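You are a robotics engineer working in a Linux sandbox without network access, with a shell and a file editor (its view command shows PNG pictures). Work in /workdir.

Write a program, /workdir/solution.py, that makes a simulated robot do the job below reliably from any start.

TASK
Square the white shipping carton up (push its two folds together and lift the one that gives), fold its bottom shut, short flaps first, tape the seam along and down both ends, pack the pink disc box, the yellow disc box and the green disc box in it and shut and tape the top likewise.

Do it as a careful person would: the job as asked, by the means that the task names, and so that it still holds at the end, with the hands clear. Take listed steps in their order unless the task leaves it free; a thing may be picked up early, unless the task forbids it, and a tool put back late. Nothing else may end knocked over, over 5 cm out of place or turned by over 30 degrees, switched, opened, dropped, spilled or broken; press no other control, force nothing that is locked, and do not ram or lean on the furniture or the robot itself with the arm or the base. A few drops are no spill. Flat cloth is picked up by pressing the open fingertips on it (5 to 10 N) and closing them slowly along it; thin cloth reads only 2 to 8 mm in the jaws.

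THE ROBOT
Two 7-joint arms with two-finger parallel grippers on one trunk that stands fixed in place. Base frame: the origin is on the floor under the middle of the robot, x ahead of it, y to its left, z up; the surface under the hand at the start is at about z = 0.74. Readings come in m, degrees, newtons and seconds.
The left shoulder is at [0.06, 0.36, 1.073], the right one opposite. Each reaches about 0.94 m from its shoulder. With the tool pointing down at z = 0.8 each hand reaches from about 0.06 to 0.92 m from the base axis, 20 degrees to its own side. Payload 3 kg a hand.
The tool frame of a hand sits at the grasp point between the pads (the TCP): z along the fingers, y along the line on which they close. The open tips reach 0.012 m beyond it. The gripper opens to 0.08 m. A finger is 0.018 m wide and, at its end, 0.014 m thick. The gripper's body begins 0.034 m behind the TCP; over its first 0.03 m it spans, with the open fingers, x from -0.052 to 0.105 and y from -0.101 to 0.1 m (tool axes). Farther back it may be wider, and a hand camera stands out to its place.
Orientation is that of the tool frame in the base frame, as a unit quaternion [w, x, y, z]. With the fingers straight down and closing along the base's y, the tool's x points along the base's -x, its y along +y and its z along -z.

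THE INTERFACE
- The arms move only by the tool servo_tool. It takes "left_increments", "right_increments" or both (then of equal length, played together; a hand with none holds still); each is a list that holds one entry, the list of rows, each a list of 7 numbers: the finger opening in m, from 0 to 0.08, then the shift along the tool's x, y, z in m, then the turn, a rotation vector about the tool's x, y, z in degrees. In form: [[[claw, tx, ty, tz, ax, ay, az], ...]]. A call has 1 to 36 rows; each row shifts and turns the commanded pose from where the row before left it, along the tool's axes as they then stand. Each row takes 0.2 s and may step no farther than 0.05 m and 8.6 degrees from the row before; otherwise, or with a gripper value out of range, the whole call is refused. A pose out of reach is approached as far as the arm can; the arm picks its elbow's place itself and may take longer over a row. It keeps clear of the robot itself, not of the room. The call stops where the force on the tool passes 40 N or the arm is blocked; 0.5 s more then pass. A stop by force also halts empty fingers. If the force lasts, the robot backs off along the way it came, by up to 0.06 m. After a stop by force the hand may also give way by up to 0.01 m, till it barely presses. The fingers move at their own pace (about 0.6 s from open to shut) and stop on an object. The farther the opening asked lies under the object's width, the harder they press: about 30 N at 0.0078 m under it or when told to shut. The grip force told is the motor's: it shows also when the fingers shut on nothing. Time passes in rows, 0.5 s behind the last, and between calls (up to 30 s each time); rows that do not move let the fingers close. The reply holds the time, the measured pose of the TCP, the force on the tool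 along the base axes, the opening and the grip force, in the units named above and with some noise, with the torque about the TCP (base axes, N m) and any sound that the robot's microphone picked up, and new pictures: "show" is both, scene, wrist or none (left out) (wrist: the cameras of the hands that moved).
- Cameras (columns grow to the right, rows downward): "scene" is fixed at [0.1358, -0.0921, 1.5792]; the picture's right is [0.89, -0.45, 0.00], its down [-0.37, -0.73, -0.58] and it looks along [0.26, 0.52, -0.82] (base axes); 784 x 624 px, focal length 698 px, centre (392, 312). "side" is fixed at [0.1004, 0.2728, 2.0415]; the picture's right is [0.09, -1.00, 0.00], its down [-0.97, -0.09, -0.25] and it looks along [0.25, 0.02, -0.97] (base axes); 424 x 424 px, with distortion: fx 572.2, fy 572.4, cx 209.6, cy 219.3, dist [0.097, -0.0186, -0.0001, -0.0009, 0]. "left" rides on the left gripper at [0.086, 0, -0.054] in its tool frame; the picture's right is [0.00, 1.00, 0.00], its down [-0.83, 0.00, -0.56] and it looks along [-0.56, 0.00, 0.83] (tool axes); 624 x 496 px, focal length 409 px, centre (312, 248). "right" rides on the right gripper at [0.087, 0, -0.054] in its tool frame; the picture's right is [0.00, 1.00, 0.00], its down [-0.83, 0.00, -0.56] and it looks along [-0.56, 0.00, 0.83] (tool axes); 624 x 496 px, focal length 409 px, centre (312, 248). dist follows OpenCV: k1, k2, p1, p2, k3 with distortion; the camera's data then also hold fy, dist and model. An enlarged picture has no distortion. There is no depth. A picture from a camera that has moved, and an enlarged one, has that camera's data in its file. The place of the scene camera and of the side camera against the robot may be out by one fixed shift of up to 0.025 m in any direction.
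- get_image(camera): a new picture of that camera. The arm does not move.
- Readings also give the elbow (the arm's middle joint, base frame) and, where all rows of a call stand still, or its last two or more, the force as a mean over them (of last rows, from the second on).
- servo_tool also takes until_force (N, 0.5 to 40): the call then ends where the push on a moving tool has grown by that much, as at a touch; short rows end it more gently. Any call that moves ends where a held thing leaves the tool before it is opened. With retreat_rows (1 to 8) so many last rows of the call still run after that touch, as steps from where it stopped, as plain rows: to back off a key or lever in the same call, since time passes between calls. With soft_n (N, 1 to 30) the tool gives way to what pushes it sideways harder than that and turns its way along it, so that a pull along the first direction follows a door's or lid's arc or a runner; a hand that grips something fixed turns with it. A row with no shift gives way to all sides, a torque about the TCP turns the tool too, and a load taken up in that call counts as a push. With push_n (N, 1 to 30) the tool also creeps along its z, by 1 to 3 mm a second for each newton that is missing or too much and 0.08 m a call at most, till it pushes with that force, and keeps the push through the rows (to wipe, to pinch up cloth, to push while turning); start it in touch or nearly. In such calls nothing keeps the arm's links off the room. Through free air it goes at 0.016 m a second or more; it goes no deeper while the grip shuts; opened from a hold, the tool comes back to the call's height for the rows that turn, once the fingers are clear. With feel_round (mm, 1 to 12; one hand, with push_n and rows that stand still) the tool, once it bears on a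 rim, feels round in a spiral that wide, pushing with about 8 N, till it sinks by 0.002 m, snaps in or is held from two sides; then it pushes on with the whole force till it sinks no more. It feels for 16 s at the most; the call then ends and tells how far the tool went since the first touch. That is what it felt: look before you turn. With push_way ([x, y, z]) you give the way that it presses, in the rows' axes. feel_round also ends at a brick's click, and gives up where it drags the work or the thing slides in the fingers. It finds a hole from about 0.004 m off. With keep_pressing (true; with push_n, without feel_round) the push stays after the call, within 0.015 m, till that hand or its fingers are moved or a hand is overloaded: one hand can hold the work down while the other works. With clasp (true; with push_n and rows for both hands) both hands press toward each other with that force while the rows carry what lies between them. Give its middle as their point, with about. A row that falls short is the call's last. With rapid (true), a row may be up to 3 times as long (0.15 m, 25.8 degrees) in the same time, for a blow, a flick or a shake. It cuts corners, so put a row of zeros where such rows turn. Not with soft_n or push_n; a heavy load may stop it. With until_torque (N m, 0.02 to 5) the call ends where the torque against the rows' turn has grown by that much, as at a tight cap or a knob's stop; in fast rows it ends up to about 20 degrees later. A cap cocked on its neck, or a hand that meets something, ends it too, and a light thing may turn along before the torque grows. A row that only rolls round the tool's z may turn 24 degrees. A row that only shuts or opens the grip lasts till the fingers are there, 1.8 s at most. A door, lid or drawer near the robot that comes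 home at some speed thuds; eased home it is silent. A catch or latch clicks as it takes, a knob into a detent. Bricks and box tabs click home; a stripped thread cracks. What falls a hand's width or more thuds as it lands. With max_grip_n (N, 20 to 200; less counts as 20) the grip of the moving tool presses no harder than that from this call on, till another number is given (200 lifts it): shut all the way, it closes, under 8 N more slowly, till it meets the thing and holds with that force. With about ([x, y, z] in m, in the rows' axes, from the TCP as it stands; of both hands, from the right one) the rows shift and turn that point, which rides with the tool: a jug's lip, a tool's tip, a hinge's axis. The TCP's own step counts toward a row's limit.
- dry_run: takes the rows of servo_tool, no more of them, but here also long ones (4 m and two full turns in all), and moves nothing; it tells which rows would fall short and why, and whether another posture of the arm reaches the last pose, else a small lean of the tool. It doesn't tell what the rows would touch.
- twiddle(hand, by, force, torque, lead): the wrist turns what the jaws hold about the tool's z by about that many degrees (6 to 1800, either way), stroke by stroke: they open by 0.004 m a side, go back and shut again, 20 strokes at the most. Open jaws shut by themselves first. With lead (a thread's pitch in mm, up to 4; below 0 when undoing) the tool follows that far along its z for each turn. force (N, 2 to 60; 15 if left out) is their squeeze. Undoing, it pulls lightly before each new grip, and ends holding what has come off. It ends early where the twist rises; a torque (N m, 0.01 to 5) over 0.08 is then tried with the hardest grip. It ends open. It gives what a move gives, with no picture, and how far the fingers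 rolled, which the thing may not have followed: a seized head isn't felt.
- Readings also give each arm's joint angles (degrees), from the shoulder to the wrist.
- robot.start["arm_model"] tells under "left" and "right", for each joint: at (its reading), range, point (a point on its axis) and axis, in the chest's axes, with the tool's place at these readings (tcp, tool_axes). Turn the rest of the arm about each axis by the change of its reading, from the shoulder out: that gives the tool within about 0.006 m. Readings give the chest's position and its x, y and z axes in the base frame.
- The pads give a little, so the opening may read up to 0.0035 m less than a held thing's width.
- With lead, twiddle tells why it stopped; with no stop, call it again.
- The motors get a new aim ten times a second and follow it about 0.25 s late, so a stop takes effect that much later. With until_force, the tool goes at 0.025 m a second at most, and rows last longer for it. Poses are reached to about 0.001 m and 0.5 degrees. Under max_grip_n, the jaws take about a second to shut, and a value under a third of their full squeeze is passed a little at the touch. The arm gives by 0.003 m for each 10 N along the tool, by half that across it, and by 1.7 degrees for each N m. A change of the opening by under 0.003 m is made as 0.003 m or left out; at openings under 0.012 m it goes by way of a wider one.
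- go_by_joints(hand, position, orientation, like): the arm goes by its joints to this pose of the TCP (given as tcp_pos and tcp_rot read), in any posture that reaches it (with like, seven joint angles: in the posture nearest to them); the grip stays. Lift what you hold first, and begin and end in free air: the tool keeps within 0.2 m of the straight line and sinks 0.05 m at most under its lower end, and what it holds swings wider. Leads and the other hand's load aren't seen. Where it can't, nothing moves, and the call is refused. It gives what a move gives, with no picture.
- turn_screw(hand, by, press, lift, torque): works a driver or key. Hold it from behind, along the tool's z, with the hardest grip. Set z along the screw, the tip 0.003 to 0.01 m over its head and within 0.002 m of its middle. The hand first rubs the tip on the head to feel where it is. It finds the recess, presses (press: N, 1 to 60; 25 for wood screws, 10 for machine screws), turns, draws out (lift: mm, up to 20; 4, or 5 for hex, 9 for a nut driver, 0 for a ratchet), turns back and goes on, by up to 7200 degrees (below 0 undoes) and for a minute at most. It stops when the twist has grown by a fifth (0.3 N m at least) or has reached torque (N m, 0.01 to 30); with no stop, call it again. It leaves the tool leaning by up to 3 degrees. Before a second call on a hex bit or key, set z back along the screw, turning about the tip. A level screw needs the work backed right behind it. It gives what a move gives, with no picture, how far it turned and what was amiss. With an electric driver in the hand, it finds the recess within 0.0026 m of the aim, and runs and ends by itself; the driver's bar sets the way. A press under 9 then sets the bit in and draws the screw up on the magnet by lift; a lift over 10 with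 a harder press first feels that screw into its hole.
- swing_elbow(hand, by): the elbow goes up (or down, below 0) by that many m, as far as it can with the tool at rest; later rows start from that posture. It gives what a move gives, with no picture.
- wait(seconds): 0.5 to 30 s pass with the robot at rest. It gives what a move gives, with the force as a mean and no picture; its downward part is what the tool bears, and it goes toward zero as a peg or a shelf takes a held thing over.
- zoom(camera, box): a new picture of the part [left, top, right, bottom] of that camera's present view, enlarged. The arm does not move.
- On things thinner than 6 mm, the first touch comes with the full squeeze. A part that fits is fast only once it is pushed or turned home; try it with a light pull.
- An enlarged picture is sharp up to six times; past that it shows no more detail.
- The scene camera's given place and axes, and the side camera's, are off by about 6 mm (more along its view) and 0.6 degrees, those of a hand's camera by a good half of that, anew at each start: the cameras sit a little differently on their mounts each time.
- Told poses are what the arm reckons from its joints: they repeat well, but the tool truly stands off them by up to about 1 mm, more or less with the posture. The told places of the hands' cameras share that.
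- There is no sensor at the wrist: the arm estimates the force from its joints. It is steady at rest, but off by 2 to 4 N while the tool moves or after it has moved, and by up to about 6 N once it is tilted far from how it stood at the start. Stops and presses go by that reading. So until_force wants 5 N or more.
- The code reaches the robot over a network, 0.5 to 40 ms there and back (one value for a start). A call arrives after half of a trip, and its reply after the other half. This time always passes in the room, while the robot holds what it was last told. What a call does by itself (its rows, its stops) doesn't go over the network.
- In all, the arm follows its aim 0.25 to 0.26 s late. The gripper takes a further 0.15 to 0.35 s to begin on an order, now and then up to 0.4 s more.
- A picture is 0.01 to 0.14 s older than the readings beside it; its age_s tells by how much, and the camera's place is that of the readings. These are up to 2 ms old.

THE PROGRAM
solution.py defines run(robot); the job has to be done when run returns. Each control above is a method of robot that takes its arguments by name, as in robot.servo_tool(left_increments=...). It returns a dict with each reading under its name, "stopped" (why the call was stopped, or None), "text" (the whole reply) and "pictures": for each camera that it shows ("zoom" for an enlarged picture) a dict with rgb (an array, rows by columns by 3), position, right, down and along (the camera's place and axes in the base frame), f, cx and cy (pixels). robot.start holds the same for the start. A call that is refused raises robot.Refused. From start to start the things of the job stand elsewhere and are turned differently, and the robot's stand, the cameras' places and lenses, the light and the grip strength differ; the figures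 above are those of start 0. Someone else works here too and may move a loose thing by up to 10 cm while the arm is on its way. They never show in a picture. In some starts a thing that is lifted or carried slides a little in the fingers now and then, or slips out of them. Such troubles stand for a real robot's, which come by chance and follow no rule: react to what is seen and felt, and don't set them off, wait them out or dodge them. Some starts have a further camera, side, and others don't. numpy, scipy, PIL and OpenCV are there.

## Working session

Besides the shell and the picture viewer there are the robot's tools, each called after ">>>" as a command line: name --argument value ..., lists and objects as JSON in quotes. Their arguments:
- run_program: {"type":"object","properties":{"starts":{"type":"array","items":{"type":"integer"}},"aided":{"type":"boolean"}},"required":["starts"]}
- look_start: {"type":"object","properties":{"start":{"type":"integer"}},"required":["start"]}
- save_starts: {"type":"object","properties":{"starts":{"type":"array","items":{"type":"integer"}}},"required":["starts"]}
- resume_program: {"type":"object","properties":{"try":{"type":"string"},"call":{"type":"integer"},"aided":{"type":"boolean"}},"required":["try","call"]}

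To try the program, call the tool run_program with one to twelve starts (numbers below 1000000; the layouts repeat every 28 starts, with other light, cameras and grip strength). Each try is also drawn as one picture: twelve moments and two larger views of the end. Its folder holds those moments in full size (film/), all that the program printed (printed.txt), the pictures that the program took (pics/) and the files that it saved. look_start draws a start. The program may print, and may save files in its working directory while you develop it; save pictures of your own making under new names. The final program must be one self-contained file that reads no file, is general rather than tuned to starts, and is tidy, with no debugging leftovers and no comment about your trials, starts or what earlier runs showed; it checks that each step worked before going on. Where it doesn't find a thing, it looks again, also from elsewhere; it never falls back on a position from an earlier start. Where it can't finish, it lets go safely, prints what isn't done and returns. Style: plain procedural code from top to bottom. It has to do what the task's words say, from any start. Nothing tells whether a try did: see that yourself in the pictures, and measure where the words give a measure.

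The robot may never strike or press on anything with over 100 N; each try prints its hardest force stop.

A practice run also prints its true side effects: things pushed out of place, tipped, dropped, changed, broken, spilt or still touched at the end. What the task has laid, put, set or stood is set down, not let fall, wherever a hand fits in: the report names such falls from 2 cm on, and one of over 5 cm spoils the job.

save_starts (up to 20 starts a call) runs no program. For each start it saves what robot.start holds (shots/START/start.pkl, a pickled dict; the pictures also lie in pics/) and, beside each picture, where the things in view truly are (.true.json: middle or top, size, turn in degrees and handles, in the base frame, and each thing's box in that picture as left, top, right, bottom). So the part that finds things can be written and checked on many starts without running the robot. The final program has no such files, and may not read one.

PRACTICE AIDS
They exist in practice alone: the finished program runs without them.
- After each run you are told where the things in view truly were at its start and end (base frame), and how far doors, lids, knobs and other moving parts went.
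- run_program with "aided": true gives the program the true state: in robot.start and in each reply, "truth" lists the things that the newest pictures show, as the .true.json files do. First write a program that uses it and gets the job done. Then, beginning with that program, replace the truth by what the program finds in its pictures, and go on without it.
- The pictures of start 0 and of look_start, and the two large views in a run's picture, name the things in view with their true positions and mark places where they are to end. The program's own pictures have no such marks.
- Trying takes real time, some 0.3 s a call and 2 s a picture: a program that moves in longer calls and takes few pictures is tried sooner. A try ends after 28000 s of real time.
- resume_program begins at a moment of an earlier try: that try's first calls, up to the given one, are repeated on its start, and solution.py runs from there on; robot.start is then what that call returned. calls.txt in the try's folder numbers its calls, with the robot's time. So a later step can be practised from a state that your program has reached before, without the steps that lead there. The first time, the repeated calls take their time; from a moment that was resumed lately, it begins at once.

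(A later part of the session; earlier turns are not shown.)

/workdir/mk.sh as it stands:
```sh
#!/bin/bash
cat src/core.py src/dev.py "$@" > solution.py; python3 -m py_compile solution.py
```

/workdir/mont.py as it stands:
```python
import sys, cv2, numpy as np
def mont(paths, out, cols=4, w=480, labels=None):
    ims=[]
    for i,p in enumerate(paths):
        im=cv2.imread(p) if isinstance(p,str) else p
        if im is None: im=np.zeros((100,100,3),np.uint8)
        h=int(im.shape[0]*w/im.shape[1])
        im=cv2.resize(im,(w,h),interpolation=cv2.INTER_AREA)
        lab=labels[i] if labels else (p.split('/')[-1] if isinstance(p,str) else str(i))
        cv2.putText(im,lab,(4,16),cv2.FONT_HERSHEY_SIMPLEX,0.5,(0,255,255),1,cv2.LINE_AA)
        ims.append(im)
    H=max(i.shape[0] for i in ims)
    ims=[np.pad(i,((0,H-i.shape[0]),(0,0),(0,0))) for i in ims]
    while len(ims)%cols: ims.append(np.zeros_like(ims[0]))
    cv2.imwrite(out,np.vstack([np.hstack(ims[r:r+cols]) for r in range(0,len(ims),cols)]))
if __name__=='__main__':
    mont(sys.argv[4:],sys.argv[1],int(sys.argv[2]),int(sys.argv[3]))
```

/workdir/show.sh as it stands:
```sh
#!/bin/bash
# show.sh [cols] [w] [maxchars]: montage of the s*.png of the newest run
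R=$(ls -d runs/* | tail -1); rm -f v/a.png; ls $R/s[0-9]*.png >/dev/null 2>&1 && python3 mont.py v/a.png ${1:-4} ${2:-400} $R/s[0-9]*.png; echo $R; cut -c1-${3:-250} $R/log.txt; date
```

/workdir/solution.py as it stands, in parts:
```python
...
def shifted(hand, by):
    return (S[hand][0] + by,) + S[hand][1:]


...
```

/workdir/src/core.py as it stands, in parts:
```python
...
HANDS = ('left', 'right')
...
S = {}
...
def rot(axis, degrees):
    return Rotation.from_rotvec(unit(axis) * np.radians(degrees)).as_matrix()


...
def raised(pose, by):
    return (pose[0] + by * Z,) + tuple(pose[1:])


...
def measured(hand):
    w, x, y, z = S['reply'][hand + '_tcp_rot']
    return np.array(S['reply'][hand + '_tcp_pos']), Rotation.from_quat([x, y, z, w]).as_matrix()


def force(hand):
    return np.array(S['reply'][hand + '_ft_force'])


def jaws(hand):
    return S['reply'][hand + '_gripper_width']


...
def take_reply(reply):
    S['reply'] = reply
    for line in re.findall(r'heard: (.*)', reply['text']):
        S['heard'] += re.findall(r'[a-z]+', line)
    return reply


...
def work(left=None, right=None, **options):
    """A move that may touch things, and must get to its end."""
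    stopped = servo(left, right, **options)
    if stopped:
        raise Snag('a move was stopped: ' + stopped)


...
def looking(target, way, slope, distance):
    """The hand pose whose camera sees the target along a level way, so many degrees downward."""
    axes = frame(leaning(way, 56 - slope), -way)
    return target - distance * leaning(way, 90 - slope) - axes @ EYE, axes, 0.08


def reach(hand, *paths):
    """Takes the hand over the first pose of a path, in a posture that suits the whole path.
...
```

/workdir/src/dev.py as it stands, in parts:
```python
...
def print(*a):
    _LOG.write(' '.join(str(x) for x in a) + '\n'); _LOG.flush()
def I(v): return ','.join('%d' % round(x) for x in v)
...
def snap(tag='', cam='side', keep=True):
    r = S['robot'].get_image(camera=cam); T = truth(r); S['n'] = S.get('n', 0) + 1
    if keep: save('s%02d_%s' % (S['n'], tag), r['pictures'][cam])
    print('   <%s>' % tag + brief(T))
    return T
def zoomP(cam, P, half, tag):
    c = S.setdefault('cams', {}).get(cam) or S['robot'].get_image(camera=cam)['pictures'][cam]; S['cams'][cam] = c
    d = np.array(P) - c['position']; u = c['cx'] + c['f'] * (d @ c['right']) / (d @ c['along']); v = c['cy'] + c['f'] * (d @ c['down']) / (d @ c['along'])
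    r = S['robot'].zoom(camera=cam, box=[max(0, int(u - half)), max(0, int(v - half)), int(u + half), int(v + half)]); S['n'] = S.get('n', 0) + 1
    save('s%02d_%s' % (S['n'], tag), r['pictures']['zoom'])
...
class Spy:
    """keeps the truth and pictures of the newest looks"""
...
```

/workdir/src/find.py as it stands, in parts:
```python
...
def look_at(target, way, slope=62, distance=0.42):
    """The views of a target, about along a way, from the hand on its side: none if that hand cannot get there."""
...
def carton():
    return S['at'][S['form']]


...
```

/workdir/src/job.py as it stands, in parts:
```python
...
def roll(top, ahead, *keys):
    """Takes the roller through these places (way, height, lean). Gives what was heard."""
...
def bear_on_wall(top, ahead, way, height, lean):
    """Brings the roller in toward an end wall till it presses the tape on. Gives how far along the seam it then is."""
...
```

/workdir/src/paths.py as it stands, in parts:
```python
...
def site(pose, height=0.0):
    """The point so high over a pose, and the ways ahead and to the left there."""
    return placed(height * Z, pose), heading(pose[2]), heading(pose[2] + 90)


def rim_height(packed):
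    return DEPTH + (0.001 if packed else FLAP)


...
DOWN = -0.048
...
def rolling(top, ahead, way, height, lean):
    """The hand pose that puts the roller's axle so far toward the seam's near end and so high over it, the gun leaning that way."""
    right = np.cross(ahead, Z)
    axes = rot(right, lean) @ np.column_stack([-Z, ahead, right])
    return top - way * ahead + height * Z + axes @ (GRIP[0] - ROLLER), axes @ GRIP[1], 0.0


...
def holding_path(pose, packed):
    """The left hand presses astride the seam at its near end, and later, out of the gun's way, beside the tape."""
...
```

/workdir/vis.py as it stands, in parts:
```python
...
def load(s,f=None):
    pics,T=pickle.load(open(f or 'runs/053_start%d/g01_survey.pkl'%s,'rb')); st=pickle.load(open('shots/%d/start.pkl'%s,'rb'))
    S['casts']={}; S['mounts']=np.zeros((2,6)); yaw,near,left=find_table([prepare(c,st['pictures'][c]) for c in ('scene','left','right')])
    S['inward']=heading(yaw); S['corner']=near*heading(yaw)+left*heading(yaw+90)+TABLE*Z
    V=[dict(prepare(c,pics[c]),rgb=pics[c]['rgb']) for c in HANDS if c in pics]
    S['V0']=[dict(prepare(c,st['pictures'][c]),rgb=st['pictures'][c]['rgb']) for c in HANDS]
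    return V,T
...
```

```bash
cd /workdir; ./show.sh 2 700 450
```

```text
runs/069_start9
finger_force: 22.3
right_joint angles: [16.5, 45.4, 9.3, 75.1, 82.0, 66.2, 69.3]
right_elbow: [0.3269, -0.2672, 1.2371]
right joints allow a turn about the tool's z of: [40.0, -280.0]
chest position: [0.0002, -0.0001, 1.0732]
chest axes: [[1.0, 0.0, 0.0], [0.0, 1.0, 0.0], [0.0, 0.0, 1.0]]
heard: rip
   <a> rbf=90 rw=90 bbf=90 fbf=90 lbf=90 | C 550,153,860 yaw -175 tilt 90
   <a> rbf=90 rw=90 bbf=90 fbf=90 lbf=90 | C 550,153,860 yaw -175 tilt 90
   <b> rbf=90 rw=90 bbf=90 fbf=90 lbf=90 | C 550,153,860 yaw -175 tilt 90
 -108,-40:4,-7 -108,-30:2,-8 -108,-20:3,-8 -108,-10:1,-8 -108,-3:3,-8 -109,7:1,-5 -105,14:0,-6 -93,14:0,-5sr -85,10:1,0r -70,10:2,0 -60,10:1,2r -45,10:1,1r -30,10:0,2r -15,10:1,3r 0,10:0,0r
   <c> rbf=90 rw=90 bbf=90 fbf=90 lbf=90
   <c> rbf=90 rw=90 bbf=90 fbf=90 lbf=90
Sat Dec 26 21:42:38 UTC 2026
```

View /workdir/v/a.png

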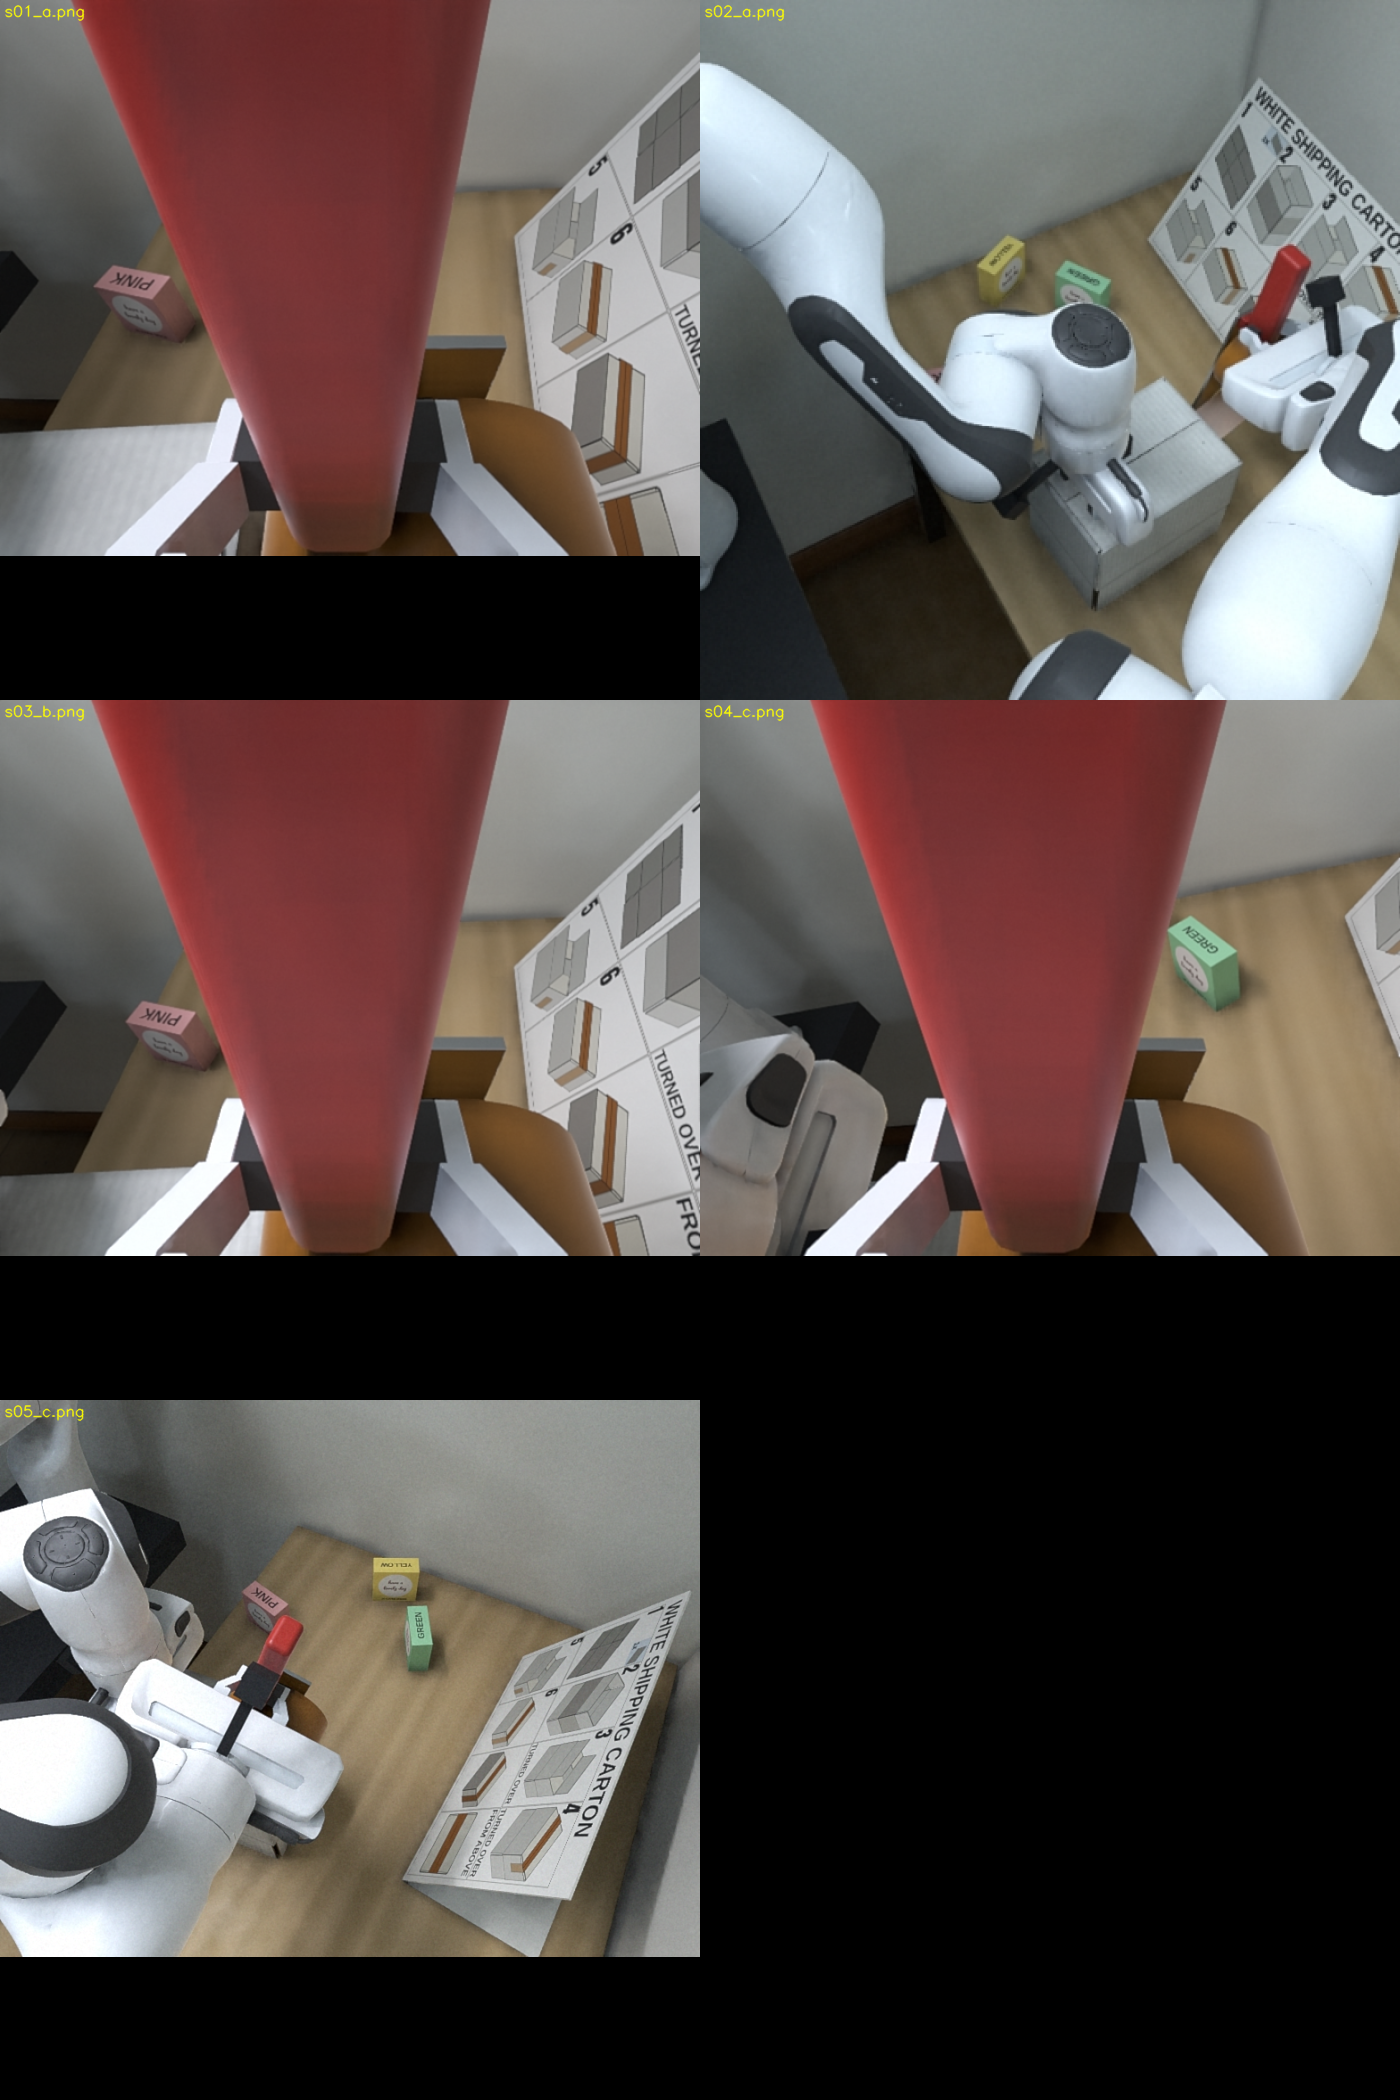

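```bash
cd /workdir; grep -h "finger_force" runs/066_start*/printed.txt | head -3; python3 - <<'EOF'
import pickle,glob
for f in sorted(glob.glob('/workdir/runs/066_start*/state*.pkl'))[:0]: print(f)
EOF
cat > src/x2.py <<'EOF'
def restore(robot, folder, k):
    S.update(pickle.load(open('/workdir/runs/%s/state%02d.pkl' % (folder, k), 'rb'))); S['robot'] = Spy(robot); take_reply(robot.start)
    for h in HANDS: S[h] = measured(h) + (0.0 if robot.start[h + '_finger_force'] > 10 else round(min(jaws(h), 0.08), 3),)
def rl(top,ahead,*keys):
    S['heard']=[]
    work(right=[rolling(top, ahead, *key) for key in keys], step=0.004, turn=3, hold=3)
    tq=np.array(S['reply']['right_torque'])@np.cross(ahead,Z)
    S['log'] += ' %s:%.1f,%.1f,T%.2f,g%.1f%s' % (I(np.array(keys[-1][:2]) * 1e3), force('right') @ ahead, force('right')[2], tq, jaws('right')*1e3, ''.join(w[0] for w in S['heard']))
def run(robot):
    restore(robot,'066_start9',6)
    top, ahead, left = site(carton(), rim_height(False) + 0.0015)
    S['log']=''
    L=-8
    for way in np.arange(-0.121,-0.1025,0.002): rl(top,ahead,(way,DOWN,L))
    print(S['log']); S['log']=''
    for h in (-0.04,-0.03,-0.02,-0.01,-0.003): rl(top,ahead,(way,h,L))
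    rl(top,ahead,(-.109,0.007,L))
    for w,h in ((-.105,.014),(-.093,.014),(-.085,.0105),(-.07,.0105),(-.06,.0105)): rl(top,ahead,(w,h,np.interp(w, (-0.1, 0, 0.096), (-8, -18, 36))))
    print(S['log']); snap('c','scene',False)
EOF
./mk.sh src/see.py src/paths.py src/room.py src/find.py src/job.py src/x2.py
```

```text
(no output)
```

>>> resume_program --try "066_start9" --call 130

```text
start 9: the program ran to its end; ended at 400 s after 22 calls; force stops 0; side effects: order back bottom is still touched; order front bottom is still touched; tape gun is still touched; picture: runs/070_start9/film.png
truly, at the start (base frame, m): disc box middle [0.486, 0.357, 0.778], turned 166.0 degrees; white shipping carton inside top [0.646, 0.228, 0.813], turned -149.0 degrees; disc box middle [0.608, 0.516, 0.778], turned -154.0 degrees; disc box middle [0.692, 0.419, 0.778], turned 119.0 degrees; white shipping carton right wall middle [0.524, 0.101, 0.744], turned to 2.0 degrees (shut 90.0, open 0.0); white shipping carton right bottom flap middle [0.481, 0.171, 0.744], turned to -0.0 degrees (shut 90.0, open 0.0); white shipping carton back wall middle [0.549, 0.117, 0.75], turned to 178.0 degrees (shut 90.0, open 0.0); white shipping carton right top flap middle [0.566, 0.031, 0.744], turned to -0.0 degrees (shut 90.0, open 0.0); white shipping carton back bottom flap middle [0.505, 0.19, 0.75], turned to 0.0 degrees (shut 90.0, open 0.0); white shipping carton back top flap middle [0.594, 0.044, 0.75], turned to 0.0 degrees (shut 90.0, open 0.0); white shipping carton front bottom flap middle [0.624, 0.263, 0.741], turned to 0.0 degrees (shut 90.0, open 0.0); red tape gun middle [0.611, -0.092, 0.769], turned 2.0 degrees; white shipping carton left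 bottom flap middle [0.652, 0.275, 0.747], turned to 0.0 degrees (shut 90.0, open 0.0); white shipping carton front top flap middle [0.713, 0.117, 0.741], turned to 0.0 degrees (shut 90.0, open 0.0); white shipping carton left wall middle [0.694, 0.205, 0.747], turned to 2.0 degrees (shut 90.0, open 0.0)
truly, at the end (base frame, m): white shipping carton middle [0.55, 0.153, 0.86], turned -175.0 degrees; disc box middle [0.447, 0.357, 0.778], turned 166.0 degrees; white shipping carton inside top [0.556, 0.082, 0.905], turned -175.0 degrees; disc box middle [0.608, 0.516, 0.778], turned -154.0 degrees; disc box middle [0.692, 0.419, 0.778], turned 119.0 degrees; white shipping carton right bottom flap middle [0.49, 0.076, 0.907], turned to 90.0 degrees (shut 90.0, open 0.0); red tape gun middle [0.69, 0.094, 1.05], turned -178.0 degrees; white shipping carton right wall middle [0.455, 0.073, 0.86], turned to 89.9 degrees (shut 90.0, open 0.0); white shipping carton back bottom flap middle [0.559, 0.046, 0.91], turned to 90.3 degrees (shut 90.0, open 0.0); white shipping carton front bottom flap middle [0.553, 0.118, 0.91], turned to 90.3 degrees (shut 90.0, open 0.0); white shipping carton back wall middle [0.562, 0.01, 0.86], turned to 90.1 degrees (shut 90.0, open 0.0); white shipping carton left bottom flap middle [0.622, 0.087, 0.907], turned to 90.0 degrees (shut 90.0, open 0.0); white shipping carton right top flap middle [0.455, 0.073, 0.778], turned to 1.1 degrees (shut 90.0, open 0.0); white shipping carton back top flap middle [0.562, 0.011, 0.775], turned to 1.1 degrees (shut 90.0, open 0.0); white shipping carton front top flap middle [0.55, 0.153, 0.775], turned to 1.1 degrees (shut 90.0, open 0.0); white shipping carton left wall middle [0.657, 0.09,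 0.86], turned to 89.9 degrees (shut 90.0, open 0.0)
truly, parts that move: white shipping carton right wall turns from 90 (shut) to 0 (open) degrees: 2 at the start, 2 to 131.2 on the way, 89.9 at the end; white shipping carton right bottom flap turns from 90 (shut) to 0 (open) degrees: -0 at the start, -0 to 106.6 on the way, 90 at the end; white shipping carton back wall turns from 90 (shut) to 0 (open) degrees: 178 at the start, 48.8 to 178 on the way, 90.1 at the end; white shipping carton right top flap turns from 90 (shut) to 0 (open) degrees: -0 at the start, -0 to 1.2 on the way, 1.1 at the end; white shipping carton back bottom flap turns from 90 (shut) to 0 (open) degrees: 0 at the start, -1.5 to 90.3 on the way, 90.3 at the end; white shipping carton back top flap turns from 90 (shut) to 0 (open) degrees: 0 at the start, 0 to 2 on the way, 1.1 at the end; white shipping carton front bottom flap turns from 90 (shut) to 0 (open) degrees: 0 at the start, -1.5 to 90.3 on the way, 90.3 at the end; white shipping carton left bottom flap turns from 90 (shut) to 0 (open) degrees: 0 at the start, 0 to 107 on the way, 90 at the end
```

```bash
cd /workdir; ./show.sh 2 700 650
```

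```text
runs/070_start9
 -121,-48:-0.8,-5.6,T-0.12,g21.8 -119,-48:0.2,-4.7,T-0.13,g21.8 -117,-48:1.3,-6.3,T0.08,g21.8 -115,-48:1.4,-6.4,T0.43,g21.8 -113,-48:3.8,-7.9,T0.47,g21.8 -111,-48:4.6,-7.3,T0.47,g22.2 -109,-48:3.5,-6.7,T0.47,g22.2r -107,-48:4.3,-6.4,T0.67,g22.6 -105,-48:4.2,-5.9,T0.43,g22.6 -103,-48:4.3,-6.7,T0.54,g22.9
 -103,-40:4.2,-7.0,T0.54,g22.9 -103,-30:4.6,-7.7,T0.55,g22.9r -103,-20:2.7,-7.4,T0.43,g22.9 -103,-10:3.0,-7.9,T0.74,g22.9 -103,-3:3.0,-6.1,T0.57,g22.9 -109,7:1.4,-3.6,T-0.00,g22.6 -105,14:0.2,-6.5,T0.04,g21.8 -93,14:-0.5,-3.4,T-0.23,g21.8 -85,10:1.0,2.9,T-0.38,g21.8r -70,10:0.8,1.5,T-0.54,g21.8r -60,10:1.4,0.9,T-0.56,g21.8
   <c>
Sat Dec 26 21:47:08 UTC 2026
```

```bash
cd /workdir; cat > src/x2.py <<'EOF'
def restore(robot, folder, k):
    S.update(pickle.load(open('/workdir/runs/%s/state%02d.pkl' % (folder, k), 'rb'))); S['robot'] = Spy(robot); take_reply(robot.start)
    for h in HANDS: S[h] = measured(h) + (0.0 if robot.start[h + '_finger_force'] > 10 else round(min(jaws(h), 0.08), 3),)
def rl(top,ahead,*keys):
    S['heard']=[]
    work(right=[rolling(top, ahead, *key) for key in keys], step=0.004, turn=3, hold=3)
    tq=np.array(S['reply']['right_torque'])@np.cross(ahead,Z)
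    S['log'] += ' %s:%.1f,%.1f,T%.2f,g%.1f%s' % (I(np.array(keys[-1][:2]) * 1e3), force('right') @ ahead, force('right')[2], tq, jaws('right')*1e3, ''.join(w[0] for w in S['heard']))
def run(robot):
    restore(robot,'066_start9',6)
    top, ahead, left = site(carton(), rim_height(False) + 0.0015)
    S['log']=''
    L=10
    rl(top,ahead,(-0.135,DOWN,0),(-0.13,DOWN,L))
    for way in np.arange(-0.127,-0.1045,0.002): rl(top,ahead,(way,DOWN,L))
    print(S['log']); S['log']=''
    snap('a','side')
    for h in (-0.04,-0.03,-0.02,-0.01,-0.003): rl(top,ahead,(way,h,L))
    rl(top,ahead,(-.109,0.007,L))
    for w,h in ((-.105,.014),(-.093,.014),(-.085,.0105),(-.07,.0105),(-.06,.0105)): rl(top,ahead,(w,h,np.interp(w, (-0.1, 0, 0.096), (L, -18, 36))))
    print(S['log']); 
    work(right=shifted('right',0.03*Z))
    work(right=rolling(top,ahead,-0.2,0.05,-30)); rl(top,ahead,(-.2,0.1,-30)); print(S['log'][-60:])
    work(left=shifted('left',0.1*Z))
    work(right=shifted('right',-0.2*left))
    v=look_at(top+0.1*ahead-0.03*Z,-ahead,55,0.3); snap('far','left')
EOF
./mk.sh src/see.py src/paths.py src/room.py src/find.py src/job.py src/x2.py; sed -i 's/    work(right=rolling(top,ahead,-0.2,0.05,-30)).*/    return/' solution.py
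```

```text
(no output)
```

>>> resume_program --try "066_start9" --call 130

```text
start 9: the program ran to its end; ended at 407 s after 26 calls; force stops 0; side effects: order back bottom is still touched; order front bottom is still touched; tape gun is still touched; picture: runs/071_start9/film.png
truly, at the start (base frame, m): disc box middle [0.486, 0.357, 0.778], turned 166.0 degrees; white shipping carton inside top [0.646, 0.228, 0.813], turned -149.0 degrees; disc box middle [0.608, 0.516, 0.778], turned -154.0 degrees; disc box middle [0.692, 0.419, 0.778], turned 119.0 degrees; white shipping carton right wall middle [0.524, 0.101, 0.744], turned to 2.0 degrees (shut 90.0, open 0.0); white shipping carton right bottom flap middle [0.481, 0.171, 0.744], turned to -0.0 degrees (shut 90.0, open 0.0); white shipping carton back wall middle [0.549, 0.117, 0.75], turned to 178.0 degrees (shut 90.0, open 0.0); white shipping carton right top flap middle [0.566, 0.031, 0.744], turned to -0.0 degrees (shut 90.0, open 0.0); white shipping carton back bottom flap middle [0.505, 0.19, 0.75], turned to 0.0 degrees (shut 90.0, open 0.0); white shipping carton back top flap middle [0.594, 0.044, 0.75], turned to 0.0 degrees (shut 90.0, open 0.0); white shipping carton front bottom flap middle [0.624, 0.263, 0.741], turned to 0.0 degrees (shut 90.0, open 0.0); red tape gun middle [0.611, -0.092, 0.769], turned 2.0 degrees; white shipping carton left bottom flap middle [0.652, 0.275, 0.747], turned to 0.0 degrees (shut 90.0, open 0.0); white shipping carton front top flap middle [0.713, 0.117, 0.741], turned to 0.0 degrees (shut 90.0, open 0.0); white shipping carton left wall middle [0.694, 0.205, 0.747], turned to 2.0 degrees (shut 90.0, open 0.0)
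truly, at the end (base frame, m): white shipping carton middle [0.55, 0.153, 0.86], turned -175.0 degrees; disc box middle [0.447, 0.357, 0.778], turned 166.0 degrees; white shipping carton inside top [0.556, 0.082, 0.905], turned -175.0 degrees; disc box middle [0.608, 0.516, 0.778], turned -154.0 degrees; disc box middle [0.692, 0.419, 0.778], turned 119.0 degrees; white shipping carton right bottom flap middle [0.49, 0.076, 0.907], turned to 90.0 degrees (shut 90.0, open 0.0); red tape gun middle [0.666, 0.092, 1.089], turned 151.0 degrees; white shipping carton right wall middle [0.455, 0.073, 0.86], turned to 89.9 degrees (shut 90.0, open 0.0); white shipping carton back bottom flap middle [0.559, 0.046, 0.91], turned to 90.3 degrees (shut 90.0, open 0.0); white shipping carton front bottom flap middle [0.553, 0.118, 0.91], turned to 90.3 degrees (shut 90.0, open 0.0); white shipping carton back wall middle [0.562, 0.011, 0.86], turned to 90.1 degrees (shut 90.0, open 0.0); white shipping carton left bottom flap middle [0.622, 0.088, 0.907], turned to 90.0 degrees (shut 90.0, open 0.0); white shipping carton right top flap middle [0.455, 0.073, 0.778], turned to 1.1 degrees (shut 90.0, open 0.0); white shipping carton back top flap middle [0.562, 0.011, 0.775], turned to 1.0 degrees (shut 90.0, open 0.0); white shipping carton left wall middle [0.657, 0.09, 0.86], turned to 89.9 degrees (shut 90.0, open 0.0); white shipping carton left top flap middle [0.657, 0.09, 0.778], turned to 0.0 degrees (shut 90.0, open 0.0)
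truly, parts that move: white shipping carton right wall turns from 90 (shut) to 0 (open) degrees: 2 at the start, 2 to 89.9 on the way, 89.9 at the end; white shipping carton right bottom flap turns from 90 (shut) to 0 (open) degrees: -0 at the start, -0 to 90 on the way, 90 at the end; white shipping carton back wall turns from 90 (shut) to 0 (open) degrees: 178 at the start, 90.1 to 178 on the way, 90.1 at the end; white shipping carton right top flap turns from 90 (shut) to 0 (open) degrees: -0 at the start, -0 to 1.1 on the way, 1.1 at the end; white shipping carton back bottom flap turns from 90 (shut) to 0 (open) degrees: 0 at the start, 0 to 90.3 on the way, 90.3 at the end; white shipping carton back top flap turns from 90 (shut) to 0 (open) degrees: 0 at the start, 0 to 1.1 on the way, 1 at the end; white shipping carton front bottom flap turns from 90 (shut) to 0 (open) degrees: 0 at the start, 0 to 90.3 on the way, 90.3 at the end; white shipping carton left bottom flap turns from 90 (shut) to 0 (open) degrees: 0 at the start, 0 to 90 on the way, 90 at the end
```

```bash
cd /workdir; ./show.sh 2 700 650
```

```text
runs/071_start9
 -130,-48:-1.4,-7.1,T-0.06,g21.8 -127,-48:-0.7,-5.9,T-0.15,g21.8 -125,-48:-0.1,-6.9,T-0.14,g21.8 -123,-48:1.1,-6.4,T-0.13,g21.8 -121,-48:-0.1,-6.8,T-0.22,g21.8 -119,-48:1.7,-6.4,T-0.23,g21.8 -117,-48:2.3,-6.3,T-0.03,g21.8 -115,-48:1.4,-7.1,T0.22,g21.8 -113,-48:4.6,-5.8,T0.45,g21.8 -111,-48:5.5,-5.8,T0.44,g22.2r -109,-48:5.5,-6.3,T0.58,g22.2 -107,-48:4.9,-6.3,T0.71,g22.6 -105,-48:5.1,-4.8,T0.75,g22.6
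   <a>
 -105,-40:3.1,-5.7,T0.59,g22.6 -105,-30:2.7,-6.4,T0.55,g22.6r -105,-20:2.1,-8.0,T0.55,g22.6 -105,-10:3.1,-6.1,T0.41,g22.6 -105,-3:3.8,-5.1,T0.44,g22.6 -109,7:0.6,-4.8,T0.11,g22.2 -105,14:-1.9,-8.4,T-0.01,g21.8 -93,14:0.7,-2.6,T-0.14,g21.8 -85,10:1.4,3.9,T-0.07,g21.8r -70,10:0.5,3.6,T-0.26,g21.8 -60,10:0.2,3.6,T-0.37,g21.8r
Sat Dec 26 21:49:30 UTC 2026
```

```bash
cd /workdir; cat > src/x2.py <<'EOF'
def restore(robot, folder, k):
    S.update(pickle.load(open('/workdir/runs/%s/state%02d.pkl' % (folder, k), 'rb'))); S['robot'] = Spy(robot); take_reply(robot.start)
    for h in HANDS: S[h] = measured(h) + (0.0 if robot.start[h + '_finger_force'] > 10 else round(min(jaws(h), 0.08), 3),)
def finish(top, ahead, left, holding, free):
    height = 0.0105
    for way in (-0.085, -0.06, -0.03, 0, 0.03, 0.06, 0.096):
        roll(top, ahead, (way, height, np.interp(way, (-0.1, 0, 0.096), (-8, -18, 36))))
        height += np.clip(0.0002 * (force('right')[2] - free - 8), -0.001, 0.002)
        if way == 0:
            work(left=holding[1:5], step=0.02)
            work(left=holding[5], step=0.004, hold=2)
    roll(top, ahead, (0.104, height - 0.001, 40), (0.113, 0.006, 45), (0.12, 0.003, 50))
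    way = bear_on_wall(top, ahead, 0.12, -0.008, 56)
    roll(top, ahead, (way, -0.012, 56), (way, DOWN, 56))
    for lean in range(48, 19, -4):
        if 'snap' in roll(top, ahead, (way + 0.001, DOWN, lean)):
            break
    print(S.pop('log'))
    work(right=[rolling(top, ahead, 0.135, DOWN + 0.008, lean), rolling(top, ahead, 0.145, 0.06, lean)], step=0.012)
    work(left=raised(holding[-1], 0.06), step=0.01)
    work(right=rolling(top - 0.25 * left, ahead, 0.1, 0.06, 30), step=0.02, turn=4)
    tgt=top+0.1015*ahead-0.025*Z
    reach('left', *([looking(tgt, rot(Z, turn) @ -ahead, 50, 0.25)] for turn in (25, 50, 60)))
    pose=[looking(tgt, rot(Z, turn) @ -ahead, 50, 0.25) for turn in (25,50,60)]
    S['cams']={}
    zoomP('left',tgt,90,'far')
def run(robot):
    restore(robot,'066_start9',6)
    top, ahead, left = site(carton(), rim_height(False) + 0.0015)
    holding=holding_path(carton(),False)
    S['log']=''
    L=-8; free=force('right')[2]
    for way in np.arange(-0.121,WAY+.0001,0.002): roll(top,ahead,(way,DOWN,L))
    roll(top, ahead, (way, -0.003, -8), (min(way,-.109) - 0.001, 0.007, -8))
    roll(top, ahead, (-.106, 0.014, -8), (-0.093, 0.014, -8))
    finish(top,ahead,left,holding,free)
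WAY=-0.103
EOF
./mk.sh src/see.py src/paths.py src/room.py src/find.py src/job.py src/x2.py
```

```text
(no output)
```

>>> resume_program --try "066_start9" --call 130

```text
start 9: the program ran to its end; ended at 462 s after 42 calls; force stops 0; side effects: tape gun is still touched; picture: runs/072_start9/film.png
truly, at the start (base frame, m): disc box middle [0.486, 0.357, 0.778], turned 166.0 degrees; white shipping carton inside top [0.646, 0.228, 0.813], turned -149.0 degrees; disc box middle [0.608, 0.516, 0.778], turned -154.0 degrees; disc box middle [0.692, 0.419, 0.778], turned 119.0 degrees; white shipping carton right wall middle [0.524, 0.101, 0.744], turned to 2.0 degrees (shut 90.0, open 0.0); white shipping carton right bottom flap middle [0.481, 0.171, 0.744], turned to -0.0 degrees (shut 90.0, open 0.0); white shipping carton back wall middle [0.549, 0.117, 0.75], turned to 178.0 degrees (shut 90.0, open 0.0); white shipping carton right top flap middle [0.566, 0.031, 0.744], turned to -0.0 degrees (shut 90.0, open 0.0); white shipping carton back bottom flap middle [0.505, 0.19, 0.75], turned to 0.0 degrees (shut 90.0, open 0.0); white shipping carton back top flap middle [0.594, 0.044, 0.75], turned to 0.0 degrees (shut 90.0, open 0.0); white shipping carton front bottom flap middle [0.624, 0.263, 0.741], turned to 0.0 degrees (shut 90.0, open 0.0); red tape gun middle [0.611, -0.092, 0.769], turned 2.0 degrees; white shipping carton left bottom flap middle [0.652, 0.275, 0.747], turned to 0.0 degrees (shut 90.0, open 0.0); white shipping carton front top flap middle [0.713, 0.117, 0.741], turned to 0.0 degrees (shut 90.0, open 0.0); white shipping carton left wall middle [0.694, 0.205, 0.747], turned to 2.0 degrees (shut 90.0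, open 0.0)
truly, at the end (base frame, m): white shipping carton middle [0.551, 0.154, 0.86], turned -175.0 degrees; disc box middle [0.447, 0.357, 0.778], turned 166.0 degrees; white shipping carton inside top [0.557, 0.083, 0.905], turned -175.0 degrees; disc box middle [0.608, 0.516, 0.778], turned -154.0 degrees; disc box middle [0.692, 0.419, 0.778], turned 119.0 degrees; red tape gun middle [0.449, -0.176, 1.117], turned 4.0 degrees; white shipping carton left bottom flap middle [0.622, 0.088, 0.907], turned to 90.0 degrees (shut 90.0, open 0.0); white shipping carton left wall middle [0.658, 0.091, 0.86], turned to 89.8 degrees (shut 90.0, open 0.0); white shipping carton front bottom flap middle [0.554, 0.118, 0.91], turned to 90.3 degrees (shut 90.0, open 0.0); white shipping carton back bottom flap middle [0.559, 0.046, 0.91], turned to 90.1 degrees (shut 90.0, open 0.0); white shipping carton right bottom flap middle [0.491, 0.077, 0.907], turned to 90.0 degrees (shut 90.0, open 0.0); white shipping carton back wall middle [0.562, 0.011, 0.86], turned to 90.2 degrees (shut 90.0, open 0.0); white shipping carton left top flap middle [0.658, 0.091, 0.778], turned to 0.0 degrees (shut 90.0, open 0.0); white shipping carton right wall middle [0.455, 0.074, 0.86], turned to 89.8 degrees (shut 90.0, open 0.0); white shipping carton front top flap middle [0.551, 0.153, 0.775], turned to 1.5 degrees (shut 90.0, open 0.0); white shipping carton back top flap middle [0.562, 0.012, 0.775], turned to 0.7 degrees (shut 90.0, open 0.0)
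truly, parts that move: white shipping carton right wall turns from 90 (shut) to 0 (open) degrees: 2 at the start, 2 to 89.9 on the way, 89.8 at the end; white shipping carton right bottom flap turns from 90 (shut) to 0 (open) degrees: -0 at the start, -0 to 90 on the way, 90 at the end; white shipping carton back wall turns from 90 (shut) to 0 (open) degrees: 178 at the start, 90.1 to 178 on the way, 90.2 at the end; white shipping carton right top flap turns from 90 (shut) to 0 (open) degrees: -0 at the start, -0 to 1.1 on the way, 1 at the end; white shipping carton back bottom flap turns from 90 (shut) to 0 (open) degrees: 0 at the start, 0 to 90.4 on the way, 90.1 at the end; white shipping carton back top flap turns from 90 (shut) to 0 (open) degrees: 0 at the start, 0 to 1.2 on the way, 0.7 at the end; white shipping carton front bottom flap turns from 90 (shut) to 0 (open) degrees: 0 at the start, 0 to 90.3 on the way, 90.3 at the end; white shipping carton left bottom flap turns from 90 (shut) to 0 (open) degrees: 0 at the start, 0 to 90 on the way, 90 at the end
```

```bash
cd /workdir; ./show.sh 2 700 750; cp v/a.png v/b.png; sed -i 's/^WAY=.*/WAY=-0.109/' solution.py
```

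```text
runs/072_start9
     !! t=449.4 heard: snap
 -121,-48:-1,-6 -119,-48:0,-5 -117,-48:1,-6 -115,-48:1,-6 -113,-48:4,-8 -111,-48:5,-7 -109,-48:3,-7r -107,-48:4,-6 -105,-48:4,-6 -103,-48:4,-7 -110,7:0,-6 -93,14:1,-2 -85,10:-1,3sr -60,10:1,2r -30,10:0,1r 0,10:1,0r 30,9:0,2rr 60,9:2,5r 96,9:-1,-2rr 120,3:0,-6 120,-8:-2,-5 118,-8:0,-7 117,-8:-1,-6 115,-8:-2,-7 114,-8:-3,-6 112,-8:-4,-6 111,-8:-5,-6 109,-8:-5,-8 109,-48:-3,-5 110,-48:-1,-7 110,-48:-5,-6 110,-48:-4,-4s
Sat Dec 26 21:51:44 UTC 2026
```

>>> resume_program --try "066_start9" --call 130

```text
start 9: the program ran to its end; ended at 458 s after 38 calls; force stops 0; side effects: tape gun is still touched; picture: runs/073_start9/film.png
truly, at the start (base frame, m): disc box middle [0.486, 0.357, 0.778], turned 166.0 degrees; white shipping carton inside top [0.646, 0.228, 0.813], turned -149.0 degrees; disc box middle [0.608, 0.516, 0.778], turned -154.0 degrees; disc box middle [0.692, 0.419, 0.778], turned 119.0 degrees; white shipping carton right wall middle [0.524, 0.101, 0.744], turned to 2.0 degrees (shut 90.0, open 0.0); white shipping carton right bottom flap middle [0.481, 0.171, 0.744], turned to -0.0 degrees (shut 90.0, open 0.0); white shipping carton back wall middle [0.549, 0.117, 0.75], turned to 178.0 degrees (shut 90.0, open 0.0); white shipping carton right top flap middle [0.566, 0.031, 0.744], turned to -0.0 degrees (shut 90.0, open 0.0); white shipping carton back bottom flap middle [0.505, 0.19, 0.75], turned to 0.0 degrees (shut 90.0, open 0.0); white shipping carton back top flap middle [0.594, 0.044, 0.75], turned to 0.0 degrees (shut 90.0, open 0.0); white shipping carton front bottom flap middle [0.624, 0.263, 0.741], turned to 0.0 degrees (shut 90.0, open 0.0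); red tape gun middle [0.611, -0.092, 0.769], turned 2.0 degrees; white shipping carton left bottom flap middle [0.652, 0.275, 0.747], turned to 0.0 degrees (shut 90.0, open 0.0); white shipping carton front top flap middle [0.713, 0.117, 0.741], turned to 0.0 degrees (shut 90.0, open 0.0); white shipping carton left wall middle [0.694, 0.205, 0.747], turned to 2.0 degrees (shut 90.0, open 0.0)
truly, at the end (base frame, m): white shipping carton middle [0.551, 0.154, 0.86], turned -175.0 degrees; disc box middle [0.447, 0.357, 0.778], turned 166.0 degrees; white shipping carton inside top [0.557, 0.082, 0.905], turned -175.0 degrees; disc box middle [0.608, 0.516, 0.778], turned -154.0 degrees; disc box middle [0.692, 0.419, 0.778], turned 119.0 degrees; red tape gun middle [0.449, -0.176, 1.117], turned 4.0 degrees; white shipping carton left bottom flap middle [0.622, 0.088, 0.907], turned to 90.0 degrees (shut 90.0, open 0.0); white shipping carton left wall middle [0.658, 0.091, 0.86], turned to 89.8 degrees (shut 90.0, open 0.0); white shipping carton front bottom flap middle [0.554, 0.118, 0.91], turned to 90.3 degrees (shut 90.0, open 0.0); white shipping carton back bottom flap middle [0.559, 0.046, 0.91], turned to 90.1 degrees (shut 90.0, open 0.0); white shipping carton right bottom flap middle [0.491, 0.077, 0.907], turned to 90.0 degrees (shut 90.0, open 0.0); white shipping carton back wall middle [0.562, 0.011, 0.86], turned to 90.2 degrees (shut 90.0, open 0.0); white shipping carton left top flap middle [0.658, 0.091, 0.778], turned to 0.0 degrees (shut 90.0, open 0.0); white shipping carton right wall middle [0.455, 0.074, 0.86], turned to 89.8 degrees (shut 90.0, open 0.0); white shipping carton front top flap middle [0.551, 0.153, 0.775], turned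 to 1.3 degrees (shut 90.0, open 0.0); white shipping carton back top flap middle [0.562, 0.011, 0.775], turned to 0.8 degrees (shut 90.0, open 0.0)
truly, parts that move: white shipping carton right wall turns from 90 (shut) to 0 (open) degrees: 2 at the start, 2 to 89.9 on the way, 89.8 at the end; white shipping carton right bottom flap turns from 90 (shut) to 0 (open) degrees: -0 at the start, -0 to 90 on the way, 90 at the end; white shipping carton back wall turns from 90 (shut) to 0 (open) degrees: 178 at the start, 90.1 to 178 on the way, 90.2 at the end; white shipping carton right top flap turns from 90 (shut) to 0 (open) degrees: -0 at the start, -0 to 1.1 on the way, 1 at the end; white shipping carton back bottom flap turns from 90 (shut) to 0 (open) degrees: 0 at the start, 0 to 90.3 on the way, 90.1 at the end; white shipping carton back top flap turns from 90 (shut) to 0 (open) degrees: 0 at the start, 0 to 1.3 on the way, 0.8 at the end; white shipping carton front bottom flap turns from 90 (shut) to 0 (open) degrees: 0 at the start, 0 to 90.3 on the way, 90.3 at the end; white shipping carton left bottom flap turns from 90 (shut) to 0 (open) degrees: 0 at the start, 0 to 90 on the way, 90 at the end
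```

```bash
cd /workdir; ./show.sh 2 700 750; python3 mont.py v/a.png 2 600 runs/072_start9/s*far.png runs/073_start9/s*far.png
```

```text
runs/073_start9
     !! t=443.1 heard: snap
 -121,-48:-1,-6 -119,-48:0,-5 -117,-48:1,-6 -115,-48:1,-6 -113,-48:4,-8 -111,-48:5,-7 -109,-48:3,-7r -110,7:0,-3 -93,14:-1,-5sr -85,10:1,3r -60,10:1,3r -30,10:0,2r 0,10:1,2r 30,10:3,1rr 60,9:1,5r 96,9:0,-2rr 120,3:1,-5 120,-8:-1,-6 118,-8:-1,-6 117,-8:-1,-6 115,-8:-2,-7 114,-8:-1,-6 112,-8:-4,-7 111,-8:-5,-6 111,-48:-4,-6 112,-48:-2,-7 112,-48:-1,-7 112,-48:-2,-8s
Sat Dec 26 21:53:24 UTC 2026
```

View /workdir/v/a.png

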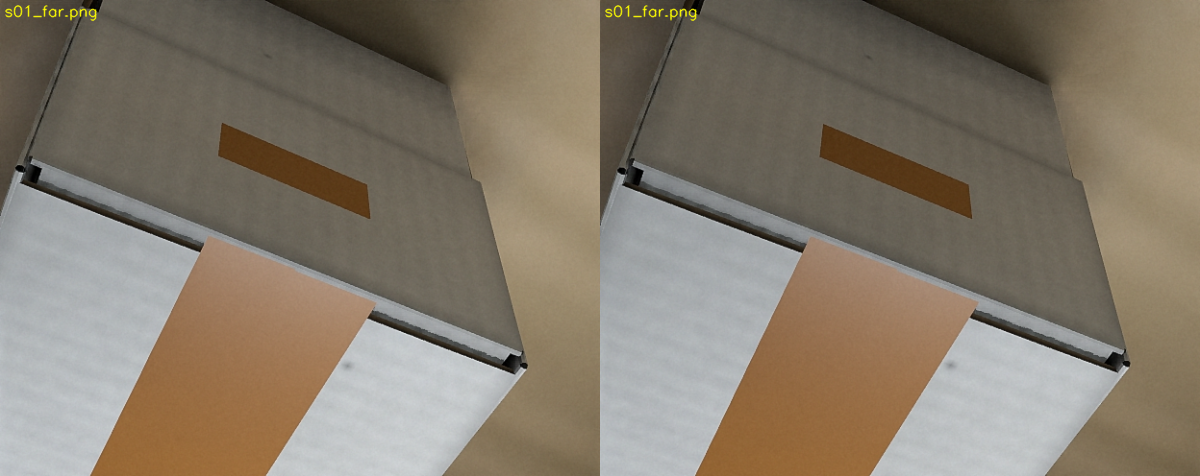

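```bash
cd /workdir; for f in runs/066_start{1,2,10,17}/log.txt runs/064*/log.txt; do echo $f; grep -h -E "^    -1[0-9][0-9]," $f | sed 's/.* 96,/96,/' | cut -c1-260; done; python3 - <<'EOF'
import pickle,glob
for n in (1,2,9,10,17):
    import re
    t=open('/workdir/runs/066_start%d/log.txt'%n).read()
    print(n, re.findall(r'tape \[.*',t))
EOF
```

```text
runs/066_start1/log.txt
96,11:1,2rr 120,3:1,-4 120,-8:0,-4 118,-8:-1,-5 117,-8:-1,-6 115,-8:0,-5 114,-8:-1,-5 112,-8:-3,-5 111,-8:-4,-5 109,-8:-5,-5r 108,-8:-7,-5 108,-48:-4,-5r 109,-48:-4,-7 109,-48:-3,-6 109,-48:-6,-5s
96,11:1,4rr 120,3:1,-6 120,-8:1,-5 118,-8:0,-4 117,-8:0,-6 115,-8:0,-5 114,-8:-3,-6 112,-8:-4,-6r 111,-8:-6,-6 111,-48:-3,-3rrsr 112,-48:-4,-7 112,-48:-3,-7 112,-48:-6,-7s
runs/066_start2/log.txt
96,10:-2,4rr 120,3:-1,-3 120,-8:-2,-3 118,-8:-2,-3 117,-8:-1,-3 115,-8:-1,-3 114,-8:-2,-2 112,-8:-3,-3 111,-8:-6,-2 109,-8:-6,-4r 108,-8:-7,-2 106,-8:-7,-2 105,-8:-8,-3 105,-48:-5,-2r 106,-48:-5,-2 106,-48:-4,-2s
runs/066_start10/log.txt
96,12:0,8rr 120,3:-1,-1 120,-8:-2,2 118,-8:-2,2 117,-8:-2,1 115,-8:-2,2 114,-8:-4,2 112,-8:-7,2r 111,-8:-8,2 111,-48:-6,1rr 112,-48:-5,2 112,-48:-3,2 112,-48:-6,1s
    -121,-48:-1,1 -120,-48:-1,0 -118,-48:-1,1 -116,-48:1,0 -115,-48:2,1 -113,-48:3,2r -113,7:-3,1r -93,14:-1,0 -85,10:-2,0 -60,10:-2,2 -30,8:-2,4 0,8:-1,7sr
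96,9:-2,6rr 120,3:-1,0 120,-8:-1,0 118,-8:-1,0 117,-8:-1,0 115,-8:0,1 114,-8:0,1 112,-8:-3,1 111,-8:-4,1r 109,-8:-6,2 108,-8:-8,3 108,-48:-7,3rsr 109,-48:-5,0 109,-48:-4,0 109,-48:-7,3s
runs/066_start17/log.txt
96,10:-2,2rr 120,3:-4,-5 120,-8:-4,-5 118,-8:-4,-4 117,-8:-4,-3 115,-8:-3,-3 114,-8:-4,-4 112,-8:-6,-6 111,-8:-8,-5r 109,-8:-9,-3 109,-48:-8,-4rr 110,-48:-6,-3 110,-48:-7,-6 110,-48:-7,-6s
96,7:-2,2rr 120,3:-4,-5 120,-8:-4,-4 118,-8:-4,-5 117,-8:-4,-6 115,-8:-4,-6 114,-8:-4,-5 112,-8:-4,-6 111,-8:-6,-5 109,-8:-7,-5 108,-8:-9,-5 106,-8:-10,-5r 106,-48:-8,-6r 107,-48:-8,-5 107,-48:-6,-4s
runs/064_start6/log.txt
96,9:-2,2rr 120,3:-2,-6 120,-8:-3,-6 118,-8:-3,-6 117,-8:-3,-7 115,-8:-4,-7 114,-8:-5,-8 112,-8:-6,-8 111,-8:-7,-8 109,-8:-8,-7r 109,-48:-8,-5r 110,-48:-6,-7 110,-48:-7,-7 110,-48:-7,-5s
96,8:-2,1rr 120,3:-1,-7 120,-8:-3,-7 118,-8:-3,-7 117,-8:-4,-8 115,-8:-4,-8 114,-8:-6,-7 112,-8:-8,-7 111,-8:-9,-7r 111,-48:-8,-6rsr 112,-48:-6,-8 112,-48:-7,-8 112,-48:-10,-7s
1 ['tape [1.0, 1.0]', 'tape [0.87, 0.87]', 'tape [1.0]', 'tape [1.0, 1.0]', 'tape [0.87, 0.93]', 'tape [1.0]']
2 []
9 ['tape [0.0, 0.0]', 'tape [0.0, 0.0]', 'tape [0.0, 0.0]']
10 ['tape [0.0, 0.0]', 'tape [1.0, 1.0]', 'tape [0.8, 0.93]', 'tape [1.0]', 'tape [0.2, 0.15]', 'tape [1.0, 1.0]', 'tape [1.0, 1.0]', 'tape [1.0]']
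17 ['tape [1.0, 1.0]', 'tape [0.4, 1.0]', 'tape [1.0]', 'tape [0.0, 0.0]', 'tape [1.0, 1.0]', 'tape [1.0, 1.0]', 'tape [1.0]']
```

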